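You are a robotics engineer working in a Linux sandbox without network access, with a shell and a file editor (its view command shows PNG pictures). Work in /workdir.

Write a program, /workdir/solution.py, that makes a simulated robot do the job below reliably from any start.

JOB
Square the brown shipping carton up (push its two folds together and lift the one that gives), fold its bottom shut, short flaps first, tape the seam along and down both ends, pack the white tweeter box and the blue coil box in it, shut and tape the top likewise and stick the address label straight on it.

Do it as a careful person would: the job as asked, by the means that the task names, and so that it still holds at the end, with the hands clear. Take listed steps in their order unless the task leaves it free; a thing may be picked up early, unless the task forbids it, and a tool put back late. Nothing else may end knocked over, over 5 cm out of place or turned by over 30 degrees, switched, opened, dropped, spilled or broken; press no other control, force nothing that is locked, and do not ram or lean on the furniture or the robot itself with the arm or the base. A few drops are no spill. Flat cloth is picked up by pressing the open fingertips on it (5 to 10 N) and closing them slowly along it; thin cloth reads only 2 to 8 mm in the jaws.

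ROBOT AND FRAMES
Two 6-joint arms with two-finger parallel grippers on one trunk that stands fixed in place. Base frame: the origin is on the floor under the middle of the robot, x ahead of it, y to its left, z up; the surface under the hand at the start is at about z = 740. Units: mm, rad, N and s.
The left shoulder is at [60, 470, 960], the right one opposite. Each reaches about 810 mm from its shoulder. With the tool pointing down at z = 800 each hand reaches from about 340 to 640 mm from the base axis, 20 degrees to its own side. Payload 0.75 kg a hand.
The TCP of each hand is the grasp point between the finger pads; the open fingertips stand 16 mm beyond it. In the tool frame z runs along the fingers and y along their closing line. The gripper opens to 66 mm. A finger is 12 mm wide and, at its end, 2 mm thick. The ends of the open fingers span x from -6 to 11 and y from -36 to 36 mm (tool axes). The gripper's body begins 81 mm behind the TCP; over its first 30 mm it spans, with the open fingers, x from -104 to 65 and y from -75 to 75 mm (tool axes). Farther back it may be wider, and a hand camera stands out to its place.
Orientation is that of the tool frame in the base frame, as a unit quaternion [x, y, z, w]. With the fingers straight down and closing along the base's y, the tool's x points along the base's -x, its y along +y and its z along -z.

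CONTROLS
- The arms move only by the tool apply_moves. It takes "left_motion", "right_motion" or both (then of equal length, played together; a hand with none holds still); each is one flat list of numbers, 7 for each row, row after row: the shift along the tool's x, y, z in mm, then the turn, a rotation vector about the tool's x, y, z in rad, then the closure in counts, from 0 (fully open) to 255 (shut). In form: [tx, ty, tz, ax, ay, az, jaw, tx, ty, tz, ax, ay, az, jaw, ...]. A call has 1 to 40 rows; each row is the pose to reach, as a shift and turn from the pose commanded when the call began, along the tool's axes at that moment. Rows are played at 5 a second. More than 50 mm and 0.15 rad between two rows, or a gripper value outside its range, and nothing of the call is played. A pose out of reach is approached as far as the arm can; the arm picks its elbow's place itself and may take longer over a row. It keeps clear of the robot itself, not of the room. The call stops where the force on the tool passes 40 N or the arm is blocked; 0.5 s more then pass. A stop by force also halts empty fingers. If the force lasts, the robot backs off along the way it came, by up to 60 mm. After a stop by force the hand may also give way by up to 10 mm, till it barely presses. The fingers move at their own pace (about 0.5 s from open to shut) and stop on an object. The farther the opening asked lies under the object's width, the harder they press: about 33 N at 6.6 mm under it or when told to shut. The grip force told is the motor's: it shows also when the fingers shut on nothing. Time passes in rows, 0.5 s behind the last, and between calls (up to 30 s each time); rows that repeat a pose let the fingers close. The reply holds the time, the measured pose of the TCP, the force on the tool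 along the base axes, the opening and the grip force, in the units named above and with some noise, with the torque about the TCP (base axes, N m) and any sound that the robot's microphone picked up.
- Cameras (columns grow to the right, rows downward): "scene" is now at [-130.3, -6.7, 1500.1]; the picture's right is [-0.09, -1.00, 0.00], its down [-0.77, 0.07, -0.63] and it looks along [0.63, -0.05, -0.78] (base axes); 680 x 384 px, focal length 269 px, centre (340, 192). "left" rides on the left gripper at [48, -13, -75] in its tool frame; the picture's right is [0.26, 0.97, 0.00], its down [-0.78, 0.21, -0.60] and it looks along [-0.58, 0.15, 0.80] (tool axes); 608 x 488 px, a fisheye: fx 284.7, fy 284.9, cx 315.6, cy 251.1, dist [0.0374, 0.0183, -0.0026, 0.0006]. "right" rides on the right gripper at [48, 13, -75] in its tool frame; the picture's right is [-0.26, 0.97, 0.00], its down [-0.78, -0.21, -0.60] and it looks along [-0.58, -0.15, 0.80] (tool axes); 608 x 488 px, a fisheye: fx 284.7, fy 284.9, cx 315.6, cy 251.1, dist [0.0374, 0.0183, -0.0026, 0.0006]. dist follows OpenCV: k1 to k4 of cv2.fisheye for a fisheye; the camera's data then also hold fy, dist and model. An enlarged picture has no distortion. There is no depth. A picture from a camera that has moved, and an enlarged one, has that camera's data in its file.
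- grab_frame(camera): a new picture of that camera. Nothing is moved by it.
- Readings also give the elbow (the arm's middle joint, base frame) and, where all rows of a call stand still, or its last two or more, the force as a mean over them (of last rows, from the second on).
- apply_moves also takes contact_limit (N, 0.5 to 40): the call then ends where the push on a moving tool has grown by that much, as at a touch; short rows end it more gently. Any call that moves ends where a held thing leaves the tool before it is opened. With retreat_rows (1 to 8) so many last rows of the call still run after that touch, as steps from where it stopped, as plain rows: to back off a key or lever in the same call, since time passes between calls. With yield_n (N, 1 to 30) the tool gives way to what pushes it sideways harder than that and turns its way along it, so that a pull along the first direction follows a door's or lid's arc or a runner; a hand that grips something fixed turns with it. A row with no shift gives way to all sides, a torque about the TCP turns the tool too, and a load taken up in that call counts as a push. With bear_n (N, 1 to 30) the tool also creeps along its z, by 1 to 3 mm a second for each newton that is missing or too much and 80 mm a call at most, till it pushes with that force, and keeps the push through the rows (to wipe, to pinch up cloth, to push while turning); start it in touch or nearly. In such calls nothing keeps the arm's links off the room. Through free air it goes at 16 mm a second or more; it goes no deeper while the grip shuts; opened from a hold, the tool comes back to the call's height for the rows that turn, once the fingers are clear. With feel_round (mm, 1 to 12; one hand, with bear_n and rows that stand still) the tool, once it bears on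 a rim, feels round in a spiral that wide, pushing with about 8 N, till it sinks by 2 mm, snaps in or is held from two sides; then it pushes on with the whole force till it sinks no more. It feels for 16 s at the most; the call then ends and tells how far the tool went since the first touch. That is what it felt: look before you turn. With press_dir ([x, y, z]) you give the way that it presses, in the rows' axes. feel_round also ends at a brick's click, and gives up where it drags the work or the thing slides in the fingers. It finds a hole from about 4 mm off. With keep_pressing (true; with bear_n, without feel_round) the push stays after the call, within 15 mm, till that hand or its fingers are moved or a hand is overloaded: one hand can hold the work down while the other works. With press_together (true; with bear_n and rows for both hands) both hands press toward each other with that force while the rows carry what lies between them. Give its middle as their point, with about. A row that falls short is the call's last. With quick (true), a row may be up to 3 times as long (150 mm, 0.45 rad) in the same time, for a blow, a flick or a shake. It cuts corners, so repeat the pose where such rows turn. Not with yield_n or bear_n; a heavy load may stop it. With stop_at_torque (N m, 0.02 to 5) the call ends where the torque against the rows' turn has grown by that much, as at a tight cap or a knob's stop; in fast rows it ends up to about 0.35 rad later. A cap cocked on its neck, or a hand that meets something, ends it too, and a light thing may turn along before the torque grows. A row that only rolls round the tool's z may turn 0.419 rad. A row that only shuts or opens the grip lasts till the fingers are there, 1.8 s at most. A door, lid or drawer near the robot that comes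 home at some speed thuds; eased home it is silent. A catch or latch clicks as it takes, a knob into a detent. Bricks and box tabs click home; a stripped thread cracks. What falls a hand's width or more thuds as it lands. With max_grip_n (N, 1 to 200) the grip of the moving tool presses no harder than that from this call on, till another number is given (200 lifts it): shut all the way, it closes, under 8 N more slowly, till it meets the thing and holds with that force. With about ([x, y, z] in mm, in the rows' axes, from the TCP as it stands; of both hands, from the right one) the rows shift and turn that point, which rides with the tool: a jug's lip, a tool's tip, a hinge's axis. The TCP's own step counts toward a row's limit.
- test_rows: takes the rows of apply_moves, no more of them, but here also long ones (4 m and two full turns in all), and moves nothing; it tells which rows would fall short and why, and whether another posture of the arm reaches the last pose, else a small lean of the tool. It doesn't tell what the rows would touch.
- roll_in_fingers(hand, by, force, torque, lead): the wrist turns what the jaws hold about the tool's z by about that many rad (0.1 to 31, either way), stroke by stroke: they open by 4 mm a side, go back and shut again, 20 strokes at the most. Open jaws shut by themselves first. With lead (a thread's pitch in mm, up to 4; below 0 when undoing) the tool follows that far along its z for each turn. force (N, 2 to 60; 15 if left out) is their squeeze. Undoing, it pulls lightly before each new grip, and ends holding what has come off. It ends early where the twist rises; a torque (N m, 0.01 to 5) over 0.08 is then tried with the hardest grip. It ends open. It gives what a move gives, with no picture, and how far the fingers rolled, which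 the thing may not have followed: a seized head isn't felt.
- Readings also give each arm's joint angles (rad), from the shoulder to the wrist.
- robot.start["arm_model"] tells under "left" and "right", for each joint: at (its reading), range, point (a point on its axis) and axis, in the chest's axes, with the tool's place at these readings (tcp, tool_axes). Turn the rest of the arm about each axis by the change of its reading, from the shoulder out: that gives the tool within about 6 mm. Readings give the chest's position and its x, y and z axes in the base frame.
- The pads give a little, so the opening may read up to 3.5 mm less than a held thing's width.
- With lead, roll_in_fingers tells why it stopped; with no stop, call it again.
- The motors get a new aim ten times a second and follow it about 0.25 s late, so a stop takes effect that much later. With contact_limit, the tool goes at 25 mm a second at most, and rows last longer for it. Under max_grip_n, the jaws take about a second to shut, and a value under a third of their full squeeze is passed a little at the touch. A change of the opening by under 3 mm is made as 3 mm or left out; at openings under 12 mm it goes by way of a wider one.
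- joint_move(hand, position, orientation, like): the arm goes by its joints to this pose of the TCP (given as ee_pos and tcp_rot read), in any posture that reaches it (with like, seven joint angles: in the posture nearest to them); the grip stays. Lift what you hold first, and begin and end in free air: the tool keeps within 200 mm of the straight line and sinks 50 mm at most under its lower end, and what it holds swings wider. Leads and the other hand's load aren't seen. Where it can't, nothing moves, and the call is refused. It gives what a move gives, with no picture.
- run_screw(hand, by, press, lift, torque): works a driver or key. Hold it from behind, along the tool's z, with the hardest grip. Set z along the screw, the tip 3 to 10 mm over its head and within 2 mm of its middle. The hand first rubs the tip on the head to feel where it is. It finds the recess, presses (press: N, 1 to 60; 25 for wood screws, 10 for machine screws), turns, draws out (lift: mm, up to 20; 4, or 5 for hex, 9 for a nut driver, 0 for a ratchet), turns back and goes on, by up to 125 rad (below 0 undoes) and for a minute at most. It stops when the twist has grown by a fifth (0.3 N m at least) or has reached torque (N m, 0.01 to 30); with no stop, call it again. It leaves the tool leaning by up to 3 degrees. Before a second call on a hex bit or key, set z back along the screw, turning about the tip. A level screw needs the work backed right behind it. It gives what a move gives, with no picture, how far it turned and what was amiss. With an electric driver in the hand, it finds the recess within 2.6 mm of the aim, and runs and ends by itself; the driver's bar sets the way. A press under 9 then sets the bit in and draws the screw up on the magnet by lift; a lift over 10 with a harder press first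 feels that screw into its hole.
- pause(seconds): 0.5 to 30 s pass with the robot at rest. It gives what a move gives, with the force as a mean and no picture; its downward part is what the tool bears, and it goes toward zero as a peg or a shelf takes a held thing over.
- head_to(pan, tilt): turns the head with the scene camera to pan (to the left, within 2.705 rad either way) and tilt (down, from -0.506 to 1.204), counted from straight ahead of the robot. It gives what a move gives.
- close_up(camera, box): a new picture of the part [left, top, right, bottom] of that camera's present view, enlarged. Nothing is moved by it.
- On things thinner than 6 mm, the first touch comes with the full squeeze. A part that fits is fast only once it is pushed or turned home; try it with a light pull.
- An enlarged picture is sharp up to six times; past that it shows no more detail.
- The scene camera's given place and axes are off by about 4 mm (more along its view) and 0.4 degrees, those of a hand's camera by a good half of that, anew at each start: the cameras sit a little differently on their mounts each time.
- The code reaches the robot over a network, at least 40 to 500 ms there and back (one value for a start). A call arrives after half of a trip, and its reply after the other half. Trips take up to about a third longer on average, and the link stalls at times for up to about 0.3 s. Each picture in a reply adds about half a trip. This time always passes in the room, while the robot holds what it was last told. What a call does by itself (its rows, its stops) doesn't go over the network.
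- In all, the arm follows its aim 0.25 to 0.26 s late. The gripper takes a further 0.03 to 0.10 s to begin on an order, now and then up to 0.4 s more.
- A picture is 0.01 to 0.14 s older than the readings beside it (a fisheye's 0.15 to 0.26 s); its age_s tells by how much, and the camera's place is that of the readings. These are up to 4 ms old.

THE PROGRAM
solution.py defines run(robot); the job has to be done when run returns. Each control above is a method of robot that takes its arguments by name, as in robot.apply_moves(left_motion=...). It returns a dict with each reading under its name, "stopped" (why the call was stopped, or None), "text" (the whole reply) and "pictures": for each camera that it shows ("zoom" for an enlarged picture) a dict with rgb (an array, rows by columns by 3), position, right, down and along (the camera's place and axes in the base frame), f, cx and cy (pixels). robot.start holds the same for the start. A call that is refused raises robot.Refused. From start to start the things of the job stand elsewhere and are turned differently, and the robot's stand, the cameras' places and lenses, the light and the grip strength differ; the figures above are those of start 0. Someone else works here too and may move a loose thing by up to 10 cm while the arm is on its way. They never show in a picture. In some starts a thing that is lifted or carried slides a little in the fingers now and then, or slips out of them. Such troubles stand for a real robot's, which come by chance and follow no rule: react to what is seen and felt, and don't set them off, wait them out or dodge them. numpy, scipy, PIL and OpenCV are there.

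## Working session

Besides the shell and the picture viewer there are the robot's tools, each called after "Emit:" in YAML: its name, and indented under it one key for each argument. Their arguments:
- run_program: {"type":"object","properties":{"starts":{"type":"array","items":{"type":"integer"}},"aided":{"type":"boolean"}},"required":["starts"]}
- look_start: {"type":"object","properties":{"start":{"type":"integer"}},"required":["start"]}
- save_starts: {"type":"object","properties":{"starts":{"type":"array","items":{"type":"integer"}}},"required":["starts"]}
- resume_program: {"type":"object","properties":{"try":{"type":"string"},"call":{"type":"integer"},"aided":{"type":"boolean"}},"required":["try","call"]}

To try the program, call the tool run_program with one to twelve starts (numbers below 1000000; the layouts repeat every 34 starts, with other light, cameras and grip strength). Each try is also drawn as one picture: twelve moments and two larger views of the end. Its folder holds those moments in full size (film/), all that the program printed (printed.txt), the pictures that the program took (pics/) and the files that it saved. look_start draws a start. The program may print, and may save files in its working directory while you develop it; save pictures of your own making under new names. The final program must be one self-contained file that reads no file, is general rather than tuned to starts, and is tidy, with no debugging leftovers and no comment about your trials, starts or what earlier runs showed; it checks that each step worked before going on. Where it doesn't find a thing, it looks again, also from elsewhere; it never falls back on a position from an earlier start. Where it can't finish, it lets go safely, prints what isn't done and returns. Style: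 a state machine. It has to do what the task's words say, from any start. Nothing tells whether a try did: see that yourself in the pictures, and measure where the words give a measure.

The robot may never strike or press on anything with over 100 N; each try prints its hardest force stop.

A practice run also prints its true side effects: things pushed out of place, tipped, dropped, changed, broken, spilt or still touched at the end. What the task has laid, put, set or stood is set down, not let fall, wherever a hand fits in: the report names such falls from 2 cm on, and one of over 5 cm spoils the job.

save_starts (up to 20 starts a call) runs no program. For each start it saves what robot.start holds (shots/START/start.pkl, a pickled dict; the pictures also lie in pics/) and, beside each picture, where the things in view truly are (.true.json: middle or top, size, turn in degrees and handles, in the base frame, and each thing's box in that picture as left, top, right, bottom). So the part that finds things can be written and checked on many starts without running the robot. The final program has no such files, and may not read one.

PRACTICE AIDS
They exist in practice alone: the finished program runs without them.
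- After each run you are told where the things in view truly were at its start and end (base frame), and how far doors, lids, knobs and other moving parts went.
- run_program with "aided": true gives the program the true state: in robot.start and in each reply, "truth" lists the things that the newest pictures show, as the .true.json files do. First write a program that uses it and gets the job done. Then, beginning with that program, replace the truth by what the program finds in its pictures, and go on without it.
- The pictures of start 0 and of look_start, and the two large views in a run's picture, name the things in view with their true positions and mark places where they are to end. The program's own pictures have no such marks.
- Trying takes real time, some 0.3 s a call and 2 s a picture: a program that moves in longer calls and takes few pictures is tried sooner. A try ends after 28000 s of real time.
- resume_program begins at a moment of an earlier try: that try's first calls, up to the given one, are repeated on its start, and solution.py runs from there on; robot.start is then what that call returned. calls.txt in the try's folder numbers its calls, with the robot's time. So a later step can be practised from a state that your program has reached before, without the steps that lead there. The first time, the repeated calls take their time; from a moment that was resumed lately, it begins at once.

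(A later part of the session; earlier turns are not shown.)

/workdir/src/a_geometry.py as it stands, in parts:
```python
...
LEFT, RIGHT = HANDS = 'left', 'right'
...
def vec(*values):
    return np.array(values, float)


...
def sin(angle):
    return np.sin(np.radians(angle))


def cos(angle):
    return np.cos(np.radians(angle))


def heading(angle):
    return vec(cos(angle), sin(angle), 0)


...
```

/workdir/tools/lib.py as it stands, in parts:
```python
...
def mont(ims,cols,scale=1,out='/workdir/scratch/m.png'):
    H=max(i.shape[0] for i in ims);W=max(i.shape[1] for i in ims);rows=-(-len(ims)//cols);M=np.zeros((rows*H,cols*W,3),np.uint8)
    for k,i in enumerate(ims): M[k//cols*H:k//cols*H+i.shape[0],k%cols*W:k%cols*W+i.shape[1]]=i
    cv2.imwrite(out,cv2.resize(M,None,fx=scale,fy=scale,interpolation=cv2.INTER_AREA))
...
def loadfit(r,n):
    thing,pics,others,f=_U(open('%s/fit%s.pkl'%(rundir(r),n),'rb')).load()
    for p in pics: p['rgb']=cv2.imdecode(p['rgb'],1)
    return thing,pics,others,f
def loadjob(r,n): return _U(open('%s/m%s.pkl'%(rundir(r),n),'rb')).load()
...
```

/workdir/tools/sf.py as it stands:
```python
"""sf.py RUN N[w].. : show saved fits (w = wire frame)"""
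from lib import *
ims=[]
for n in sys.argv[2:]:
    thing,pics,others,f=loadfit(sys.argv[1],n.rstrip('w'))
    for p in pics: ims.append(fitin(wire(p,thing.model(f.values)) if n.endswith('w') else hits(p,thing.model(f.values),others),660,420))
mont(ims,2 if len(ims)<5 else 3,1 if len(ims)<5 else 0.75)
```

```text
truly, parts that move: brown shipping carton back bottom flap turns from 90 (shut) to 0 (open) degrees: 0 at the start, -29.9 to 90.3 on the way, 90 at the end; brown shipping carton back wall turns from 90 (shut) to 0 (open) degrees: 178 at the start, 45 to 178 on the way, 90.3 at the end; brown shipping carton front bottom flap turns from 90 (shut) to 0 (open) degrees: 0 at the start, 0 to 90.3 on the way, 90 at the end; brown shipping carton left bottom flap turns from 90 (shut) to 0 (open) degrees: 0 at the start, 0 to 154.7 on the way, 89.7 at the end; brown shipping carton left wall turns from 90 (shut) to 0 (open) degrees: 2 at the start, 2 to 135 on the way, 89.7 at the end; brown shipping carton back top flap turns from 90 (shut) to 0 (open) degrees: 0 at the start, -25.8 to 90.3 on the way, 90.1 at the end; brown shipping carton front top flap turns from 90 (shut) to 0 (open) degrees: 0 at the start, -1.5 to 90.3 on the way, 89.9 at the end; brown shipping carton left top flap turns from 90 (shut) to 0 (open) degrees: 0 at the start, 0 to 155 on the way, 89.8 at the end
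survey 0 | make_room 61 | lay_out 88 | push_open 192 | raise_fold 229 | overbend 231 | stand_up 243 | fold_short 272 | fold_long 288 | hold_flaps 306 | take_gun 352 | tape 365 | check_tape 387 | hold_flaps 390 | take_gun 472 | tape 485 | check_tape 507 | lay_over 510 | stand_up2 535 | pack2 562 | pack2 602 | fold_short2 620 | fold_long2 679 | hold_flaps2 695 | take_gun2 720 | tape2 733 | check_tape2 755 | hold_flaps2 758 | take_gun2 853 | tape2 866 | check_tape2 888 | take_label2 891 | lay_label2 929 | press_label2 954 | tidy_up2 983 | The job is done.
calls 1001

start 133: the program ran to its end; ended at 2270 s after 1013 calls; force stops 1, the hardest at 40 N; side effects: none; picture: runs/126_start133/film.png
truly, at the start (base frame, mm): brown shipping carton middle [497.0, -300.0, 742.0], turned -76.0 degrees; white tweeter box middle [393.0, 12.0, 769.0], turned -98.0 degrees; brown shipping carton inside top [453.0, -310.0, 818.0], turned -76.0 degrees; blue coil box middle [384.0, -78.0, 765.0], turned -94.0 degrees; address label middle [530.0, -18.0, 815.0], turned -98.0 degrees; orange parts tray middle [388.0, -33.0, 746.0], turned -96.0 degrees; brown shipping carton left bottom flap middle [406.0, -286.0, 748.0], turned to 0.0 degrees (shut 90.0, open 0.0); brown shipping carton front bottom flap middle [410.0, -321.0, 742.0], turned to 0.0 degrees (shut 90.0, open 0.0); label feeder middle [556.0, -21.0, 777.0], turned -98.0 degrees; brown shipping carton left wall middle [488.0, -265.0, 748.0], turned to 2.0 degrees (shut 90.0, open 0.0); brown shipping carton back bottom flap middle [446.0, -466.0, 751.0], turned to 0.0 degrees (shut 90.0, open 0.0); brown shipping carton back wall middle [533.0, -445.0, 751.0], turned to 178.0 degrees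 (shut 90.0, open 0.0); brown shipping carton left top flap middle [571.0, -245.0, 748.0], turned to 0.0 degrees (shut 90.0, open 0.0); brown shipping carton front top flap middle [583.0, -278.0, 742.0], turned to 0.0 degrees (shut 90.0, open 0.0); brown shipping carton back top flap middle [619.0, -424.0, 751.0], turned to 0.0 degrees (shut 90.0, open 0.0)
truly, at the end (base frame, mm): brown shipping carton middle [426.0, -243.0, 792.0], turned -95.0 degrees; address label middle [325.0, -231.0, 845.0], turned 175.0 degrees; red tape gun middle [470.0, -706.0, 769.0], turned 15.0 degrees; lid middle [-80.0, -780.0, 973.0], turned 90.0 degrees; orange parts tray middle [389.0, -30.0, 746.0], turned -96.0 degrees; spray can middle [-80.0, -780.0, 889.0], turned 90.0 degrees
truly, parts that move: brown shipping carton left bottom flap turns from 90 (shut) to 0 (open) degrees: 0 at the start, 0 to 156.4 on the way, 89.7 at the end; brown shipping carton front bottom flap turns from 90 (shut) to 0 (open) degrees: 0 at the start, 0 to 90.3 on the way, 90 at the end; brown shipping carton left wall turns from 90 (shut) to 0 (open) degrees: 2 at the start, 2 to 135 on the way, 90.6 at the end; brown shipping carton back bottom flap turns from 90 (shut) to 0 (open) degrees: 0 at the start, -31.3 to 90.3 on the way, 90 at the end; brown shipping carton back wall turns from 90 (shut) to 0 (open) degrees: 178 at the start, 45 to 178 on the way, 89.4 at the end; brown shipping carton left top flap turns from 90 (shut) to 0 (open) degrees: 0 at the start, 0 to 159.7 on the way, 90 at the end; brown shipping carton front top flap turns from 90 (shut) to 0 (open) degrees: 0 at the start, -1.9 to 90.3 on the way, 90 at the end; brown shipping carton back top flap turns from 90 (shut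) to 0 (open) degrees: 0 at the start, -32.1 to 90.3 on the way, 90.3 at the end
survey 0 | make_room 61 | lay_out 89 | push_open 104 | raise_fold 142 | overbend 144 | overbend: the carton is not square
find_carton 157 | take_fold 163 | raise_fold 178 | overbend 180 | stand_up 192 | fold_short 219 | fold_long 257 | hold_flaps 274 | take_gun 323 | tape 336 | tape: the right hand has lost what it held
find_gun 356 | topple_gun 363 | find_gun 372 | fetch_gun 378 | shove_gun 378 | shove_gun: stopped in row 9 (right hand): the force on the tool passed its limit at 40 N (the readings are from after the stop); the commanded pose is now the measured one
find_gun 385 | fetch_gun 392 | shove_gun 392 | find_gun 402 | check_tape 408 | hold_flaps 411 | take_gun 493 | tape 504 | check_tape 526 | lay_over 529 | stand_up2 555 | pack2 585 | pack2 622 | fold_short2 640 | fold_short: the tray's rim was missed
find_carton2 664 | fold_short2 672 | fold_long2 731 | hold_flaps2 749 | take_gun2 774 | tape2 787 | check_tape2 809 | hold_flaps2 812 | take_gun2 891 | tape2 904 | check_tape2 926 | take_label2 929 | lay_label2 942 | press_label2 968 | tidy_up2 997 | The job is done.
calls 1013

start 135: the program ran to its end; ended at 2064 s after 865 calls; force stops 0; side effects: none; picture: runs/126_start135/film.png
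truly, at the start (base frame, mm): brown shipping carton middle [463.0, -307.0, 742.0], turned -92.0 degrees; white tweeter box middle [402.0, 69.0, 769.0], turned 178.0 degrees; brown shipping carton inside top [418.0, -305.0, 818.0], turned -92.0 degrees; blue coil box middle [312.0, 69.0, 765.0], turned -178.0 degrees; address label middle [507.0, -16.0, 815.0], turned -91.0 degrees; brown shipping carton front bottom flap middle [374.0, -304.0, 742.0], turned to 0.0 degrees (shut 90.0, open 0.0); brown shipping carton back bottom flap middle [369.0, -454.0, 751.0], turned to 0.0 degrees (shut 90.0, open 0.0); brown shipping carton left bottom flap middle [379.0, -269.0, 748.0], turned to 0.0 degrees (shut 90.0, open 0.0); orange parts tray middle [357.0, 69.0, 746.0], turned -180.0 degrees; brown shipping carton back wall middle [458.0, -457.0, 751.0], turned to 178.0 degrees (shut 90.0, open 0.0); brown shipping carton left wall middle [464.0, -272.0, 748.0], turned to 2.0 degrees (shut 90.0, open 0.0); brown shipping carton front top flap middle [552.0, -310.0, 742.0], turned to 0.0 degrees (shut 90.0, open 0.0); brown shipping carton left top flap middle [549.0, -274.0, 748.0], turned to 0.0 degrees (shut 90.0, open 0.0); brown shipping carton back top flap middle [547.0, -459.0, 751.0], turned to 0.0 degrees (shut 90.0, open 0.0); label feeder middle [533.0, -16.0, 777.0], turned -91.0 degrees; carton leaflet middle [764.0, -317.0, 873.0], turned -80.0 degrees
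truly, at the end (base frame, mm): brown shipping carton middle [420.0, -181.0, 792.0], turned -81.0 degrees; address label middle [318.0, -208.0, 845.0], turned -171.0 degrees; red tape gun middle [433.0, -705.0, 769.0], turned 5.0 degrees; orange parts tray middle [347.0, 70.0, 746.0], turned -179.0 degrees; brown shipping carton left wall middle [327.0, -84.0, 792.0], turned to 88.7 degrees (shut 90.0, open 0.0); brown shipping carton left top flap middle [334.0, -121.0, 839.0], turned to 89.8 degrees (shut 90.0, open 0.0); lid middle [-130.0, -730.0, 973.0], turned 90.0 degrees
truly, parts that move: brown shipping carton front bottom flap turns from 90 (shut) to 0 (open) degrees: 0 at the start, 0 to 90.5 on the way, 90 at the end; brown shipping carton back bottom flap turns from 90 (shut) to 0 (open) degrees: 0 at the start, -29.2 to 90.3 on the way, 90 at the end; brown shipping carton left bottom flap turns from 90 (shut) to 0 (open) degrees: 0 at the start, 0 to 157.6 on the way, 89.7 at the end; brown shipping carton back wall turns from 90 (shut) to 0 (open) degrees: 178 at the start, 45 to 178 on the way, 91.3 at the end; brown shipping carton left wall turns from 90 (shut) to 0 (open) degrees: 2 at the start, 2 to 135 on the way, 88.7 at the end; brown shipping carton front top flap turns from 90 (shut) to 0 (open) degrees: 0 at the start, -3.2 to 90.3 on the way, 90 at the end; brown shipping carton left top flap turns from 90 (shut) to 0 (open) degrees: 0 at the start, 0 to 158.4 on the way, 89.8 at the end; brown shipping carton back top flap turns from 90 (shut) to 0 (open) degrees: 0 at the start, -30.3 to 90.3 on the way, 90.1 at the end
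survey 0 | make_room 61 | lay_out 64 | push_open 81 | raise_fold 123 | overbend 125 | stand_up 138 | fold_short 162 | fold_long 178 | hold_flaps 196 | take_gun 245 | tape 258 | check_tape 280 | hold_flaps 283 | take_gun 366 | tape 379 | check_tape 401 | lay_over 404 | stand_up2 427 | pack2 456 | pack2 496 | fold_short2 514 | fold_long2 547 | hold_flaps2 566 | take_gun2 591 | tape2 604 | check_tape2 626 | hold_flaps2 629 | take_gun2 728 | tape2 741 | check_tape2 763 | take_label2 766 | lay_label2 807 | press_label2 833 | tidy_up2 865 | The job is done.
calls 865

start 103: the program ran to its end; ended at 1998 s after 870 calls; force stops 0; side effects: none; picture: runs/126_start103/film.png
truly, at the start (base frame, mm): brown shipping carton middle [382.0, -320.0, 742.0], turned 16.0 degrees; white tweeter box middle [317.0, 2.0, 769.0], turned -77.0 degrees; brown shipping carton inside top [394.0, -363.0, 818.0], turned 16.0 degrees; blue coil box middle [341.0, -84.0, 765.0], turned -73.0 degrees; address label middle [487.0, 66.0, 815.0], turned -92.0 degrees; brown shipping carton left bottom flap middle [371.0, -411.0, 748.0], turned to 0.0 degrees (shut 90.0, open 0.0); brown shipping carton front bottom flap middle [406.0, -405.0, 742.0], turned to 0.0 degrees (shut 90.0, open 0.0); brown shipping carton left wall middle [348.0, -329.0, 748.0], turned to 2.0 degrees (shut 90.0, open 0.0); orange parts tray middle [329.0, -41.0, 746.0], turned -75.0 degrees; brown shipping carton left top flap middle [325.0, -248.0, 748.0], turned to 0.0 degrees (shut 90.0, open 0.0); red tape gun middle [479.0, -657.0, 769.0], turned 0.0 degrees; brown shipping carton front top flap middle [357.0, -234.0, 742.0], turned to 0.0 degrees (shut 90.0, open 0.0); brown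 shipping carton back bottom flap middle [550.0, -364.0, 751.0], turned to 0.0 degrees (shut 90.0, open 0.0); label feeder middle [513.0, 65.0, 777.0], turned -92.0 degrees; brown shipping carton back wall middle [526.0, -279.0, 751.0], turned to 178.0 degrees (shut 90.0, open 0.0); brown shipping carton back top flap middle [502.0, -193.0, 751.0], turned to 0.0 degrees (shut 90.0, open 0.0)
truly, at the end (base frame, mm): brown shipping carton middle [447.0, -249.0, 792.0], turned -86.0 degrees; address label middle [350.0, -264.0, 845.0], turned -175.0 degrees; red tape gun middle [478.0, -657.0, 769.0], turned 0.0 degrees; orange parts tray middle [332.0, -42.0, 746.0], turned -75.0 degrees; label feeder middle [513.0, 65.0, 777.0], turned -92.0 degrees; lid middle [-130.0, -730.0, 973.0], turned 90.0 degrees
truly, parts that move: brown shipping carton left bottom flap turns from 90 (shut) to 0 (open) degrees: 0 at the start, 0 to 160.6 on the way, 89.7 at the end; brown shipping carton front bottom flap turns from 90 (shut) to 0 (open) degrees: 0 at the start, 0 to 90.3 on the way, 90 at the end; brown shipping carton left wall turns from 90 (shut) to 0 (open) degrees: 2 at the start, 2 to 135 on the way, 88.2 at the end; brown shipping carton left top flap turns from 90 (shut) to 0 (open) degrees: 0 at the start, 0 to 159.3 on the way, 89.8 at the end; brown shipping carton front top flap turns from 90 (shut) to 0 (open) degrees: 0 at the start, -1.3 to 90.3 on the way, 90 at the end; brown shipping carton back bottom flap turns from 90 (shut) to 0 (open) degrees: 0 at the start, -29.7 to 90.3 on the way, 90 at the end; brown shipping carton back wall turns from 90 (shut) to 0 (open) degrees: 178 at the start, 45 to 178 on the way, 91.8 at the end; brown shipping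 carton back top flap turns from 90 (shut) to 0 (open) degrees: 0 at the start, -29.8 to 90.3 on the way, 90.1 at the end
survey 0 | make_room 61 | lay_out 87 | push_open 127 | raise_fold 162 | overbend 164 | stand_up 176 | fold_short 200 | fold_long 234 | hold_flaps 252 | take_gun 274 | tape 286 | check_tape 308 | hold_flaps 311 | take_gun 393 | tape 406 | check_tape 428 | lay_over 431 | stand_up2 456 | pack2 483 | pack2 524 | fold_short2 542 | fold_long2 579 | hold_flaps2 599 | take_gun2 621 | tape2 634 | check_tape2 656 | hold_flaps2 659 | take_gun2 738 | tape2 751 | check_tape2 773 | take_label2 776 | lay_label2 791 | press_label2 818 | tidy_up2 846 | The job is done.
calls 870

start 114: the program ran to its end; ended at 2034 s after 955 calls; force stops 0; side effects: none; picture: runs/126_start114/film.png
truly, at the start (base frame, mm): white tweeter box middle [329.0, -28.0, 769.0], turned 88.0 degrees; brown shipping carton inside top [424.0, -372.0, 818.0], turned 85.0 degrees; blue coil box middle [328.0, 62.0, 765.0], turned 92.0 degrees; address label middle [465.0, 41.0, 815.0], turned -83.0 degrees; orange parts tray middle [328.0, 17.0, 746.0], turned 90.0 degrees; brown shipping carton right top flap middle [309.0, -177.0, 744.0], turned to -0.0 degrees (shut 90.0, open 0.0); label feeder middle [491.0, 44.0, 777.0], turned -83.0 degrees; brown shipping carton back top flap middle [303.0, -212.0, 751.0], turned to 0.0 degrees (shut 90.0, open 0.0); brown shipping carton left wall middle [376.0, -404.0, 748.0], turned to 2.0 degrees (shut 90.0, open 0.0); brown shipping carton left top flap middle [292.0, -397.0, 748.0], turned to 0.0 degrees (shut 90.0, open 0.0); brown shipping carton back wall middle [391.0, -219.0, 751.0], turned to 178.0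 degrees (shut 90.0, open 0.0); brown shipping carton front top flap middle [291.0, -361.0, 742.0], turned to 0.0 degrees (shut 90.0, open 0.0); brown shipping carton left bottom flap middle [461.0, -410.0, 748.0], turned to 0.0 degrees (shut 90.0, open 0.0); brown shipping carton front bottom flap middle [468.0, -376.0, 742.0], turned to 0.0 degrees (shut 90.0, open 0.0); red tape gun middle [369.0, -682.0, 769.0], turned 19.0 degrees; brown shipping carton back bottom flap middle [480.0, -226.0, 751.0], turned to 0.0 degrees (shut 90.0, open 0.0)
truly, at the end (base frame, mm): brown shipping carton middle [422.0, -194.0, 792.0], turned -92.0 degrees; address label middle [320.0, -194.0, 845.0], turned 179.0 degrees; red tape gun middle [369.0, -679.0, 769.0], turned 19.0 degrees; orange parts tray middle [328.0, 20.0, 746.0], turned 90.0 degrees; label feeder middle [491.0, 44.0, 777.0], turned -83.0 degrees; brown shipping carton left wall middle [350.0, -79.0, 792.0], turned to 89.5 degrees (shut 90.0, open 0.0); brown shipping carton left top flap middle [348.0, -117.0, 839.0], turned to 90.0 degrees (shut 90.0, open 0.0)
truly, parts that move: brown shipping carton right top flap turns from 90 (shut) to 0 (open) degrees: -0 at the start, -0.1 to 159.8 on the way, 90 at the end; brown shipping carton back top flap turns from 90 (shut) to 0 (open) degrees: 0 at the start, -31.5 to 90.3 on the way, 90.3 at the end; brown shipping carton left wall turns from 90 (shut) to 0 (open) degrees: 2 at the start, 2 to 135 on the way, 89.5 at the end; brown shipping carton left top flap turns from 90 (shut) to 0 (open) degrees: 0 at the start, 0 to 157 on the way, 90 at the end; brown shipping carton back wall turns from 90 (shut) to 0 (open) degrees: 178 at the start, 45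 to 178 on the way, 90.5 at the end; brown shipping carton front top flap turns from 90 (shut) to 0 (open) degrees: 0 at the start, -0.9 to 90.3 on the way, 90 at the end; brown shipping carton left bottom flap turns from 90 (shut) to 0 (open) degrees: 0 at the start, 0 to 159 on the way, 89.7 at the end; brown shipping carton front bottom flap turns from 90 (shut) to 0 (open) degrees: 0 at the start, -0.1 to 90.3 on the way, 90 at the end
survey 0 | make_room 61 | lay_out 86 | push_open 191 | raise_fold 226 | overbend 228 | stand_up 240 | fold_short 268 | fold_long 284 | hold_flaps 301 | take_gun 321 | tape 334 | check_tape 356 | hold_flaps 359 | take_gun 440 | tape 452 | check_tape 474 | lay_over 477 | stand_up2 502 | pack2 530 | pack2 569 | fold_short2 584 | fold_long2 644 | hold_flaps2 664 | take_gun2 689 | tape2 702 | check_tape2 724 | hold_flaps2 727 | take_gun2 832 | tape2 844 | check_tape2 866 | take_label2 869 | lay_label2 882 | press_label2 907 | tidy_up2 937 | The job is done.
calls 955

start 108: the program ran to its end; ended at 1945 s after 918 calls; force stops 1, the hardest at 40 N; side effects: none; picture: runs/126_start108/film.png
truly, at the start (base frame, mm): brown shipping carton middle [436.0, -279.0, 742.0], turned -93.0 degrees; white tweeter box middle [407.0, 59.0, 769.0], turned -96.0 degrees; brown shipping carton inside top [391.0, -277.0, 818.0], turned -93.0 degrees; blue coil box middle [401.0, -31.0, 765.0], turned -92.0 degrees; address label middle [547.0, 42.0, 815.0], turned -82.0 degrees; brown shipping carton front bottom flap middle [347.0, -274.0, 742.0], turned to 0.0 degrees (shut 90.0, open 0.0); brown shipping carton left bottom flap middle [353.0, -239.0, 748.0], turned to 0.0 degrees (shut 90.0, open 0.0);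 brown shipping carton back bottom flap middle [338.0, -423.0, 751.0], turned to 0.0 degrees (shut 90.0, open 0.0); brown shipping carton left wall middle [438.0, -244.0, 748.0], turned to 2.0 degrees (shut 90.0, open 0.0); brown shipping carton back wall middle [427.0, -429.0, 751.0], turned to 178.0 degrees (shut 90.0, open 0.0); orange parts tray middle [404.0, 14.0, 746.0], turned -94.0 degrees; brown shipping carton left top flap middle [523.0, -249.0, 748.0], turned to 0.0 degrees (shut 90.0, open 0.0); brown shipping carton front top flap middle [525.0, -285.0, 742.0], turned to 0.0 degrees (shut 90.0, open 0.0); brown shipping carton back top flap middle [516.0, -434.0, 751.0], turned to 0.0 degrees (shut 90.0, open 0.0); label feeder middle [573.0, 45.0, 777.0], turned -82.0 degrees
truly, at the end (base frame, mm): brown shipping carton middle [427.0, -194.0, 792.0], turned -95.0 degrees; address label middle [325.0, -183.0, 845.0], turned 175.0 degrees; red tape gun middle [465.0, -696.0, 769.0], turned 23.0 degrees; lid middle [-80.0, -730.0, 973.0], turned 90.0 degrees; orange parts tray middle [409.0, 17.0, 746.0], turned -95.0 degrees; brown shipping carton left wall middle [361.0, -76.0, 792.0], turned to 89.3 degrees (shut 90.0, open 0.0); brown shipping carton left top flap middle [358.0, -114.0, 839.0], turned to 90.0 degrees (shut 90.0, open 0.0); spray can middle [-80.0, -730.0, 889.0], turned 90.0 degrees
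truly, parts that move: brown shipping carton front bottom flap turns from 90 (shut) to 0 (open) degrees: 0 at the start, -0.1 to 90.4 on the way, 90 at the end; brown shipping carton left bottom flap turns from 90 (shut) to 0 (open) degrees: 0 at the start, 0 to 162 on the way, 89.7 at the end; brown shipping carton back bottom flap turns from 90 (shut) to 0 (open) degrees: 0 at the start, -31.2 to 90.3 on the way, 90 at the end; brown shipping carton left wall turns from 90 (shut) to 0 (open) degrees: 2 at the start, 2 to 135 on the way, 89.3 at the end; brown shipping carton back wall turns from 90 (shut) to 0 (open) degrees: 178 at the start, 45 to 178 on the way, 90.7 at the end; brown shipping carton left top flap turns from 90 (shut) to 0 (open) degrees: 0 at the start, 0 to 155.6 on the way, 90 at the end; brown shipping carton front top flap turns from 90 (shut) to 0 (open) degrees: 0 at the start, -2 to 90.3 on the way, 90 at the end; brown shipping carton back top flap turns from 90 (shut) to 0 (open) degrees: 0 at the start, -31.3 to 90.3 on the way, 90.3 at the end
survey 0 | make_room 61 | lay_out 90 | push_open 137 | raise_fold 172 | overbend 174 | stand_up 187 | fold_short 213 | fold_long 229 | hold_flaps 251 | take_gun 277 | tape 290 | check_tape 312 | hold_flaps 315 | take_gun 390 | tape 403 | check_tape 425 | lay_over 428 | stand_up2 454 | pack2 481 | pack2 521 | fold_short2 537 | fold_short: stopped in row 15 (left hand): the force on the tool passed its limit at 40 N (the readings are from after the stop); the commanded pose is now the measured one
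find_carton2 561 | fold_short2 569 | fold_long2 626 | hold_flaps2 644 | take_gun2 669 | tape2 682 | check_tape2 704 | hold_flaps2 707 | take_gun2 789 | tape2 802 | check_tape2 824 | take_label2 827 | lay_label2 842 | press_label2 868 | tidy_up2 900 | The job is done.
calls 918

start 154: the program ran to its end; ended at 1990 s after 892 calls; force stops 0; side effects: none; picture: runs/126_start154/film.png
truly, at the start (base frame, mm): brown shipping carton middle [402.0, -367.0, 742.0], turned -74.0 degrees; white tweeter box middle [310.0, 0.0, 769.0], turned -92.0 degrees; brown shipping carton inside top [359.0, -379.0, 818.0], turned -74.0 degrees; blue coil box middle [310.0, -90.0, 765.0], turned -88.0 degrees; address label middle [462.0, 3.0, 815.0], turned -88.0 degrees; orange parts tray middle [310.0, -45.0, 746.0], turned -90.0 degrees; brown shipping carton front bottom flap middle [317.0, -391.0, 742.0], turned to 0.0 degrees (shut 90.0, open 0.0); brown shipping carton left bottom flap middle [311.0, -356.0, 748.0], turned to 0.0 degrees (shut 90.0, open 0.0); label feeder middle [488.0, 4.0, 777.0], turned -88.0 degrees; brown shipping carton left wall middle [393.0, -333.0, 748.0], turned to 2.0 degrees (shut 90.0, open 0.0); brown shipping carton back bottom flap middle [357.0, -535.0, 751.0], turned to 0.0 degrees (shut 90.0, open 0.0); brown shipping carton back wall middle [443.0, -511.0, 751.0], turned to 178.0 degrees (shut 90.0, open 0.0); brown shipping carton left top flap middle [475.0, -310.0, 748.0], turned to 0.0 degrees (shut 90.0, open 0.0); brown shipping carton front top flap middle [488.0, -343.0, 742.0], turned to 0.0 degrees (shut 90.0, open 0.0); brown shipping carton back top flap middle [528.0, -487.0, 751.0],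 turned to 0.0 degrees (shut 90.0, open 0.0); red tape gun middle [411.0, -706.0, 769.0], turned 14.0 degrees
truly, at the end (base frame, mm): brown shipping carton middle [426.0, -254.0, 792.0], turned -91.0 degrees; address label middle [325.0, -255.0, 845.0], turned 177.0 degrees; red tape gun middle [410.0, -706.0, 769.0], turned 14.0 degrees; orange parts tray middle [315.0, -43.0, 746.0], turned -91.0 degrees; label feeder middle [488.0, 4.0, 777.0], turned -88.0 degrees; lid middle [-130.0, -780.0, 973.0], turned 90.0 degrees
truly, parts that move: brown shipping carton front bottom flap turns from 90 (shut) to 0 (open) degrees: 0 at the start, 0 to 90.3 on the way, 90 at the end; brown shipping carton left bottom flap turns from 90 (shut) to 0 (open) degrees: 0 at the start, 0 to 157.8 on the way, 89.7 at the end; brown shipping carton left wall turns from 90 (shut) to 0 (open) degrees: 2 at the start, 2 to 135 on the way, 89.9 at the end; brown shipping carton back bottom flap turns from 90 (shut) to 0 (open) degrees: 0 at the start, -31.7 to 90.3 on the way, 90 at the end; brown shipping carton back wall turns from 90 (shut) to 0 (open) degrees: 178 at the start, 45 to 178 on the way, 90.1 at the end; brown shipping carton left top flap turns from 90 (shut) to 0 (open) degrees: 0 at the start, 0 to 157.7 on the way, 89.9 at the end; brown shipping carton front top flap turns from 90 (shut) to 0 (open) degrees: 0 at the start, -1.5 to 90.3 on the way, 90.1 at the end; brown shipping carton back top flap turns from 90 (shut) to 0 (open) degrees: 0 at the start, -32.4 to 90.3 on the way, 90.2 at the end
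survey 0 | make_room 61 | lay_out 87 | push_open 127 | raise_fold 161 | overbend 163 | stand_up 175 | fold_short 203 | fold_long 219 | hold_flaps 235 | take_gun 282 | tape 295 | check_tape 317 | hold_flaps 320 | take_gun 381 | tape 394 | check_tape 416 | lay_over 419 | stand_up2 463 | pack2 491 | pack2 531 | fold_short2 547 | fold_long2 606 | hold_flaps2 625 | take_gun2 646 | tape2 659 | check_tape2 681 | hold_flaps2 684 | take_gun2 762 | tape2 775 | check_tape2 797 | take_label2 800 | lay_label2 814 | press_label2 841 | tidy_up2 874 | The job is done.
calls 892
```

```bash
cd /workdir; for r in runs/126_start*; do echo -n "$(basename $r): "; awk '/STATE overbend/{o=1;next} /STATE/{o=0} o&&(/adv/||/^  m .* r /||/see/){ $1="";$2=""; printf "%s |", $0}' $r/log.txt | sed 's/ g66//g; s/ C [0-9].* t\([0-9]*\) I [0-9,-]*/ t\1/'; echo; done | cut -c1-420; awk '/STATE raise_fold/,/STATE take_fold/' runs/126_start155/log.txt | cut -c1-170 | head -24
```

```text
126_start103:   6 r 434,-305,900 lag 4,-9,6 F1,-7,15 |  r 434,-305,900 lag 4,-9,6 F-0,-7,14 |  r 385,-198,859 lag 0,0,3 F1,0,12 |  r 435,-303,973 lag -2,3,2 F1,2,-8 |  carton 399,-227,-65,93 0.97/188 bw=87 lw=93 t0 |
126_start108:   8 r 416,-323,900 lag 3,-3,8 F-2,-3,11 |  r 416,-323,900 lag 4,-3,7 F10,-0,10 |  r 389,-211,860 lag 0,1,5 F-9,-6,4 |  r 409,-320,972 lag -2,3,1 F1,1,-9 |  carton 392,-233,-77,93 0.97/135 bw=87 lw=93 rw=93 t0 |
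126_start114:   6 r 376,-330,902 lag 1,-2,7 F-6,-5,21 |  r 376,-330,902 lag 1,-2,7 F-7,-5,16 |  r 359,-221,860 lag 1,-0,3 F-13,-10,10 |  r 373,-331,971 lag -3,-1,0 F0,1,-10 |  carton 365,-246,-81,93 0.91/146 bw=87 lw=93 rw=93 t0 |
126_start126:   8 r 459,-312,900 lag 4,-5,8 F0,-2,15 |  r 459,-312,900 lag 4,-5,7 F-1,-3,8 |  r 422,-200,862 lag 2,3,7 F1,2,9 |  r 456,-315,973 lag -1,-1,2 F1,1,-10 |  carton 430,-233,-71,93 1.00/166 bw=87 lw=93 t0 |
126_start127:   5.863520762115654 r 356,-358,900 lag 5,-14,6 F-4,-18,21 |  r 356,-358,900 lag 5,-14,6 F-3,-18,21 |  r 347,-242,859 lag -1,-2,3 F-12,-12,13 |  r 353,-361,970 lag -3,2,-1 F-1,0,-9 |  carton 352,-275,-87,93 1.00/114 bw=87 lw=93 rw=93 t0 |
126_start133:   8 r 384,-353,901 lag 4,-7,8 F4,-9,27 |  r 383,-353,900 lag 4,-7,6 F4,-8,7 |  r 367,-231,857 lag -1,2,1 F-11,-7,1 |  r 380,-350,975 lag -0,0,4 F0,2,-10 |  carton 373,-266,-77,87 0.29/43 bw=146 lw=34 rw=34 t0 |
126_start135:   7.572123595597345 r 347,-346,899 lag 4,-7,6 F-3,-11,20 |  r 347,-346,899 lag 4,-7,6 F-2,-12,18 |  r 352,-220,858 lag 3,-3,2 F-12,-9,2 |  r 344,-340,972 lag -2,-4,1 F0,-1,-10 |  carton 349,-247,-93,93 0.98/112 bw=87 lw=93 rw=93 t0 |
126_start138:   8 r 448,-333,900 lag 6,-2,7 F7,-2,17 |  r 448,-333,900 lag 6,-2,7 F6,-1,12 |  r 434,-223,859 lag 3,1,5 F-10,-7,4 |  r 454,-337,976 lag 1,1,5 F0,2,-8 |  carton 437,-249,-84,93 0.89/107 bw=87 lw=93 rw=93 t0 |
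126_start141:   6 r 476,-289,901 lag 2,-7,6 F12,0,17 |  r 476,-289,900 lag 2,-7,6 F10,-0,17 |  r 411,-190,862 lag -0,1,6 g65 F2,3,9 |  r 478,-287,974 lag 0,-1,3 F-2,0,-9 |  carton 428,-214,-55,93 0.99/138 bw=87 lw=93 t0 |
126_start147:   8 r 392,-342,900 lag 2,-3,8 F1,-3,18 |  r 391,-342,900 lag 2,-3,7 F3,-1,12 |  r 377,-224,858 lag 0,-1,3 F-10,-7,4 |  r 392,-338,973 lag -1,-2,2 F-0,-0,-9 |  carton 381,-247,-84,93 0.99/103 bw=87 lw=93 rw=93 t0 |
126_start154:   5.986553983611327 r 358,-356,900 lag 4,-11,6 F1,-12,30 |  r 358,-356,900 lag 4,-12,5 F0,-12,29 |  r 354,-229,859 lag 1,-3,1 F-11,-11,11 |  r 355,-344,971 lag -2,1,0 F1,2,-9 |  carton 356,-256,-89,93 0.98/130 bw=87 lw=93 rw=93 t0 |
126_start155:   8 r 378,-354,899 lag 4,-6,6 F4,-7,18 |  r 379,-354,899 lag 4,-6,6 F4,-7,17 |  r 358,-239,856 lag 0,0,2 F-4,-4,4 |  r 379,-360,974 lag -0,-1,3 F-0,0,-10 |  carton 393,-343,-58,89 0.30/40 bw=79 lw=101 rw=101 t32 |
STATE raise_fold 202 t=391
  m 203 r 377,-356,903 lag 3,-8,3 g66 F5,-7,-6
  see 204 carton 367,-275,-81,86 0.84/81 bw=93 lw=87 C 360,-273,745 y-82 t1 I 315,-279,821
STATE overbend 204 t=0
  adv 208 8 r 378,-354,899 lag 4,-6,6 F4,-7,18
  m 209 r 379,-354,899 lag 4,-6,6 g66 F4,-7,17
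  m 210 l 335,-142,747 lag 2,0,-1 g0 F7,-23,-11
  m 211 l 239,228,1027 lag -1,-1,3 g0 F8,-11,3
  m 212 r 358,-239,856 lag 0,0,2 g66 F-4,-4,4
  m 216 r 379,-360,974 lag -0,-1,3 g66 F-0,0,-10
  see 217 carton 393,-343,-58,89 0.30/40 bw=79 lw=101 rw=101 C 379,-402,799 y-81 t32 I 329,-370,865
STATE find_carton 217 t=0
  m 218 r 301,-743,1041 lag 1,-3,-3 g66 F-7,8,-6
  see 220 carton 379,-473,-97,5 0.00/0 bw=84 lw=96 rw=96 C 363,-693,784 y-69 t21 I 308,-686,853
  see 221 carton 229,-473,-65,30 0.00/0 bw=84 lw=96 C 363,-693,784 y-69 t21
  see 222 carton 199,-473,-57,55 0.00/0 bw=84 lw=96 C 363,-693,784 y-69 t21
  see 223 carton 253,-473,-73,85 0.00/0 bw=84 lw=96 C 363,-693,784 y-69 t21
STATE find_carton 223 t=0
  see 225 carton 453,-678,-148,3 0.28/29 bw=84 lw=96 rw=96 C 363,-693,784 y-69 t21
  see 226 carton 456,-687,-150,38 0.17/21 bw=84 lw=96 rw=96 C 363,-693,784 y-69 t21
  see 227 carton 373,-676,-77,67 0.43/50 bw=84 lw=96 rw=96 C 363,-693,784 y-69 t21
  see 228 carton 376,-713,-73,88 0.56/89 bw=84 lw=96 rw=96 C 363,-693,784 y-69 t21
STATE take_fold 228 t=0
```

```bash
cd /workdir; python3 tools/sf.py 126_start155 204w 215w 217w 2>&1 | tail -3; ls runs/126_start155/fit2[01]*; ls runs/126_start133/fit1[456]*
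```

```text
    thing,pics,others,f=_U(open('%s/fit%s.pkl'%(rundir(r),n),'rb')).load()
                           ~~~~^^^^^^^^^^^^^^^^^^^^^^^^^^^^^^^^^^^
FileNotFoundError: [Errno 2] No such file or directory: '/workdir/runs/126_start155/fit215.pkl'
runs/126_start155/fit204.pkl
runs/126_start155/fit217.pkl
runs/126_start133/fit14.pkl
runs/126_start133/fit144.pkl
runs/126_start133/fit157.pkl
runs/126_start133/fit160.pkl
runs/126_start133/fit161.pkl
runs/126_start133/fit162.pkl
runs/126_start133/fit163.pkl
runs/126_start133/fit164.pkl
runs/126_start133/fit169.pkl
```

```bash
cd /workdir; python3 - <<'E'
import sys; sys.path.insert(0,'/workdir/tools')
from lib import *
ims=[]
for r,n in (('126_start155',204),('126_start155',217),('126_start133',144),('126_start133',157)):
    th,pics,o,f=loadfit(r,n); ims.append(np.ascontiguousarray(pics[0]['rgb'][:,:,::-1]))
mont(ims,2)
E
awk '/STATE raise_fold/,/STATE find_carton/' runs/126_start133/log.txt | cut -c1-170 | head -12; for r in runs/126_start* runs/123_start1*; do echo -n "$(basename $r): "; awk '/STATE raise_fold/{o=1;next} /STATE/{o=0} o{ $1="";$2=""; printf "%s |", $0}' $r/log.txt | sed 's/ g66//g; s/ I [0-9,-]*//g'; echo; done | cut -c1-200
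```

```text
STATE raise_fold 142 t=278
  m 143 r 381,-355,902 lag 2,-9,1 g66 F1,-8,-7
  see 144 carton 372,-265,-84,85 1.00/89 bw=95 lw=85 rw=85 C 371,-262,743 y-84 t0 I 327,-267,820
STATE overbend 144 t=0
  adv 148 8 r 384,-353,901 lag 4,-7,8 F4,-9,27
  m 149 r 383,-353,900 lag 4,-7,6 g66 F4,-8,7
  m 150 l 351,-137,744 lag 1,1,-1 g0 F12,-24,-9
  m 151 l 239,230,1026 lag -1,-0,2 g0 F7,-11,2
  m 152 r 367,-231,857 lag -1,2,1 g66 F-11,-7,1
  m 156 r 380,-350,975 lag -0,0,4 g66 F0,2,-10
  see 157 carton 373,-266,-77,87 0.29/43 bw=146 lw=34 rw=34 C 373,-199,742 y-77 t0 I 330,-209,818
STATE find_carton 157 t=0
126_start103:   r 435,-305,903 lag 5,-10,2 F15,-4,-1 |  carton 401,-229,-65,88 0.96/121 bw=92 lw=88 C 399,-229,744 y-66 t1 |
126_start108:   r 413,-326,902 lag 0,-6,1 F2,-2,-8 |  carton 392,-240,-77,86 0.95/104 bw=94 lw=86 C 394,-235,743 y-77 t0 |
126_start114:   r 374,-332,901 lag -1,-3,1 F2,-3,-5 |  carton 363,-246,-81,87 0.89/110 bw=93 lw=87 C 358,-246,743 y-82 t0 |
126_start126:   r 459,-314,903 lag 3,-6,2 F12,1,-4 |  carton 431,-234,-72,86 1.00/95 bw=95 lw=85 C 432,-233,744 y-72 t0 |
126_start127:   r 355,-360,900 lag 3,-16,-0 F-8,-21,9 |  carton 352,-278,-88,89 1.00/100 bw=92 lw=88 rw=88 C 355,-277,742 y-88 t0 |
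126_start133:   r 381,-355,902 lag 2,-9,1 F1,-8,-7 |  carton 372,-265,-84,85 1.00/89 bw=95 lw=85 rw=85 C 371,-262,743 y-84 t0 |  r 398,-301,905 lag 6,-16,4 F-5,-15,-3 |  carton 377,-201,-76,79 1.00/97
126_start135:   r 344,-347,902 lag 1,-9,1 F-12,-10,-0 |  carton 350,-250,-93,82 0.88/80 bw=98 lw=82 rw=82 C 346,-251,744 y-93 t0 |
126_start138:   r 446,-335,907 lag 4,-4,7 F-3,-3,-4 |  carton 443,-253,-83,87 0.82/97 bw=94 lw=86 rw=86 C 435,-249,747 y-85 t1 |
126_start141:   r 475,-289,902 lag 2,-7,2 F21,4,1 |  carton 429,-216,-56,87 0.99/102 bw=95 lw=85 C 424,-208,744 y-54 t0 |
126_start147:   r 392,-345,903 lag 2,-6,3 F-3,-2,-7 |  carton 383,-252,-84,84 1.00/98 bw=96 lw=84 rw=84 C 379,-251,744 y-84 t1 |
126_start154:   r 357,-356,900 lag 3,-11,-0 F-12,-14,6 |  carton 356,-260,-90,83 1.00/125 bw=96 lw=84 rw=84 C 353,-261,743 y-90 t1 |
126_start155:   r 377,-356,903 lag 3,-8,3 F5,-7,-6 |  carton 367,-275,-81,86 0.84/81 bw=93 lw=87 C 360,-273,745 y-82 t1 |
123_start106: 
123_start107:   r 490,-288,904 lag 3,-2,4 F21,6,-1 |  carton 435,-221,-53,89 0.50/61 bw=178 lw=2 C 434,-213,742 y-55 t0 |  l 378,-125,746 lag 2,-1,4 g12 F-7,13,-0 r 491,-289,906 lag 1,-1,2 F6,2,-5 |  
123_start109:   r 419,-315,906 lag 5,-8,5 F12,-2,-4 |  carton 393,-236,-72,87 1.00/132 bw=93 lw=87 C 388,-233,744 y-72 t0 |
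123_start112:   r 399,-353,905 lag 1,-7,5 F-8,-4,-3 |  carton 400,-259,-89,83 0.87/92 bw=98 lw=82 rw=82 C 393,-257,745 y-90 t1 |
123_start116:   r 373,-350,903 lag 2,-4,3 F-6,-3,-4 |  carton 372,-255,-88,84 1.00/132 bw=96 lw=84 rw=84 C 366,-260,743 y-88 t1 |
123_start117:   r 373,-349,902 lag 2,-7,2 F-10,-7,-0 |  carton 368,-252,-86,83 1.00/128 bw=98 lw=82 rw=82 C 362,-254,744 y-87 t0 |
123_start118:   r 415,-327,904 lag 3,-6,4 F12,-2,-2 |  carton 388,-242,-73,84 0.99/124 bw=95 lw=85 C 387,-241,744 y-73 t1 |
123_start119:   r 395,-351,901 lag -1,-5,1 F-4,-3,-5 |  carton 394,-264,-88,86 0.97/91 bw=94 lw=86 rw=86 C 394,-261,743 y-88 t1 |
123_start120:   r 356,-373,898 lag 2,-23,-2 F-7,-23,0 |  carton 360,-267,-90,79 1.00/127 bw=102 lb=5 lw=78 rw=78 C 357,-264,743 y-90 t0 |
123_start121:   r 422,-311,904 lag 5,-6,4 F15,-1,-1 |  carton 395,-236,-69,88 0.86/91 bw=92 lw=88 C 388,-236,745 y-70 t1 |
123_start124:   r 432,-328,902 lag 4,-9,1 F17,-2,-1 |  carton 404,-241,-71,85 0.95/106 bw=95 lw=85 C 401,-244,744 y-72 t0 |
123_start130:   r 354,-345,903 lag -1,-4,2 F-10,-6,0 |  carton 356,-253,-89,84 1.00/120 bw=96 lw=84 rw=84 C 357,-257,743 y-89 t0 |
```

View /workdir/scratch/m.png

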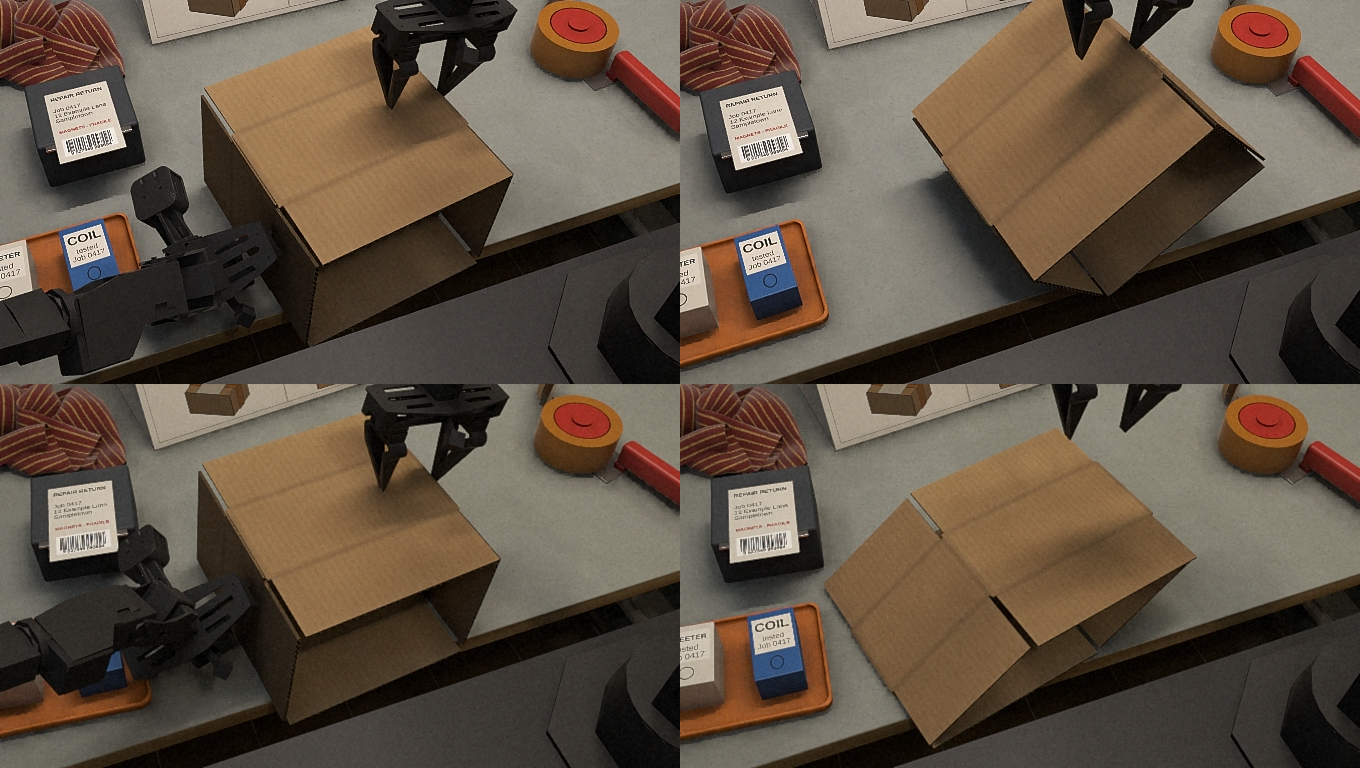

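```bash
cd /workdir; python3 - <<'E'
import sys; sys.path.insert(0,'/workdir/tools')
from lib import *
for r,n,C,yaw,t,sh in (('126_start155',217,vec(379,-402,799),-81,32,101),('125_start107',250,vec(510,-329,799),-54,31,102)):
    p=loadjob(r,n).arms[RIGHT].pose; u=heading(yaw)
    e=lambda a:u*cos(a)+Z*sin(a)
    B=C+e(t)*110+e(t+90)*1.75+e(t+sh)*150
    for nm,y in (('outer',-33),('inner',33)):
        d=p.place+p.axes@vec(0,y,16)-B; print(r,nm,'along top wall %.0f, above it %.0f'%(d@e(t),d@e(t+90)))
E
awk '/STATE fold_short2/,/STATE find_carton2/' runs/126_start133/log.txt | cut -c1-140 | head -20; echo; awk '/STATE fold_short2/,/STATE find_carton2/' runs/126_start108/log.txt | cut -c1-140 | head -22
```

```text
126_start155 outer along top wall -1, above it -2
126_start155 inner along top wall -47, above it 45
125_start107 outer along top wall 3, above it 2
125_start107 inner along top wall -45, above it 48
STATE fold_short2 640 t=1506
  see 641 carton 351,-290,-91,-0,4,1,-4,90 1.00/97 bb=90 bt=-10 bw=89 fb=90 lb=90 lw=91 rb=90 rw=91 C 268,-284,792 y90 t90
  see 642 tray 374,8,-274 0.91/68 
  see 643 tray 374,8,-275 0.92/66 
  m 644 l 382,97,830 lag 1,-2,0 g17 F-9,9,4
  see 646 tray 373,8,-275 0.94/104 
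  m 647 l 382,98,767 lag 1,-1,2 g17 F3,-2,5
  m 648 l 377,100,762 lag -3,2,-3 g17 F-3,3,3
  m 649 l 382,97,765 lag 1,-1,0 g17 F2,-3,-5
  m 650 l 382,97,765 lag 1,-1,-0 g17 F12,-13,-7
  m 651 l 381,98,753 lag 0,-1,1 g17 F-2,2,5
  adv 660 18 l 381,98,743 lag 1,-1,9 F-12,12,18
  m 661 l 381,98,743 lag 0,-0,3 g17 F-1,3,2
  m 662 l 380,98,744 lag -0,-1,4 g9 F3,-1,3
  m 663 l 380,97,744 lag -0,-0,0 g21 F5,-5,-6
  m 664 l 382,106,801 lag 1,-2,-2 g21 F10,-10,-7
STATE find_carton2 664 t=1542
STATE fold_short2 672 t=0
  see 673 carton 350,-290,-91,1,3,1,-6,90 1.00/122 lw=91 C 268,-284,792 y90 t90
  see 674 tray 375,7,-274 0.80/61 

STATE fold_short2 537 t=1177
  see 538 carton 340,-293,-89,-0,0,-1,-11,90 1.00/131 bb=90 bt=-10 bw=90 fb=90 lb=90 lw=90 rb=90 rw=90 C 267,-291,792 y91 t90 I 344,-290,748
  see 539 tray 384,4,-275 0.95/72 
  see 540 tray 384,4,-275 0.95/72 
  m 541 l 389,93,829 lag -2,-2,-1 g18 F-12,8,2
  see 543 tray 384,4,-275 0.71/87 
  m 544 l 389,93,765 lag -2,-2,0 g18 F3,-2,7
  m 545 l 390,93,765 lag -2,-2,-0 g18 F2,-1,5
  m 546 l 390,93,765 lag -1,-1,-0 g18 F2,-2,5
  m 547 l 391,94,765 lag -0,-1,-0 g18 F3,-4,4
  m 548 l 391,95,753 lag -1,0,1 g18 F0,2,6
  adv 555 14 l 391,96,743 lag -1,1,5 F-9,9,14
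  m 556 l 391,96,743 lag -1,1,-1 g18 F2,-1,-2
  m 557 l 390,94,745 lag -2,-0,1 g6 F2,-1,-1
  m 558 l 391,94,745 lag -0,-1,6 g6 F-5,6,15
  ! 559 stopped in row 15 (left hand): the force on the tool passed its limit at 40 N (the readings are from after the
  m 559 l 390,182,747 lag 0,0,0 g5 F-4,-1,1
  m 560 l 390,186,743 lag 0,4,-3 g17 F-13,9,6
  m 561 l 387,197,792 lag -2,3,-13 g17 F12,-7,-8
STATE find_carton2 561 t=1211
STATE fold_short2 569 t=0
  see 570 carton 340,-293,-89,0,-1,-1,-11,90 1.00/151 lw=90 C 267,-291,792 y91 t90
```

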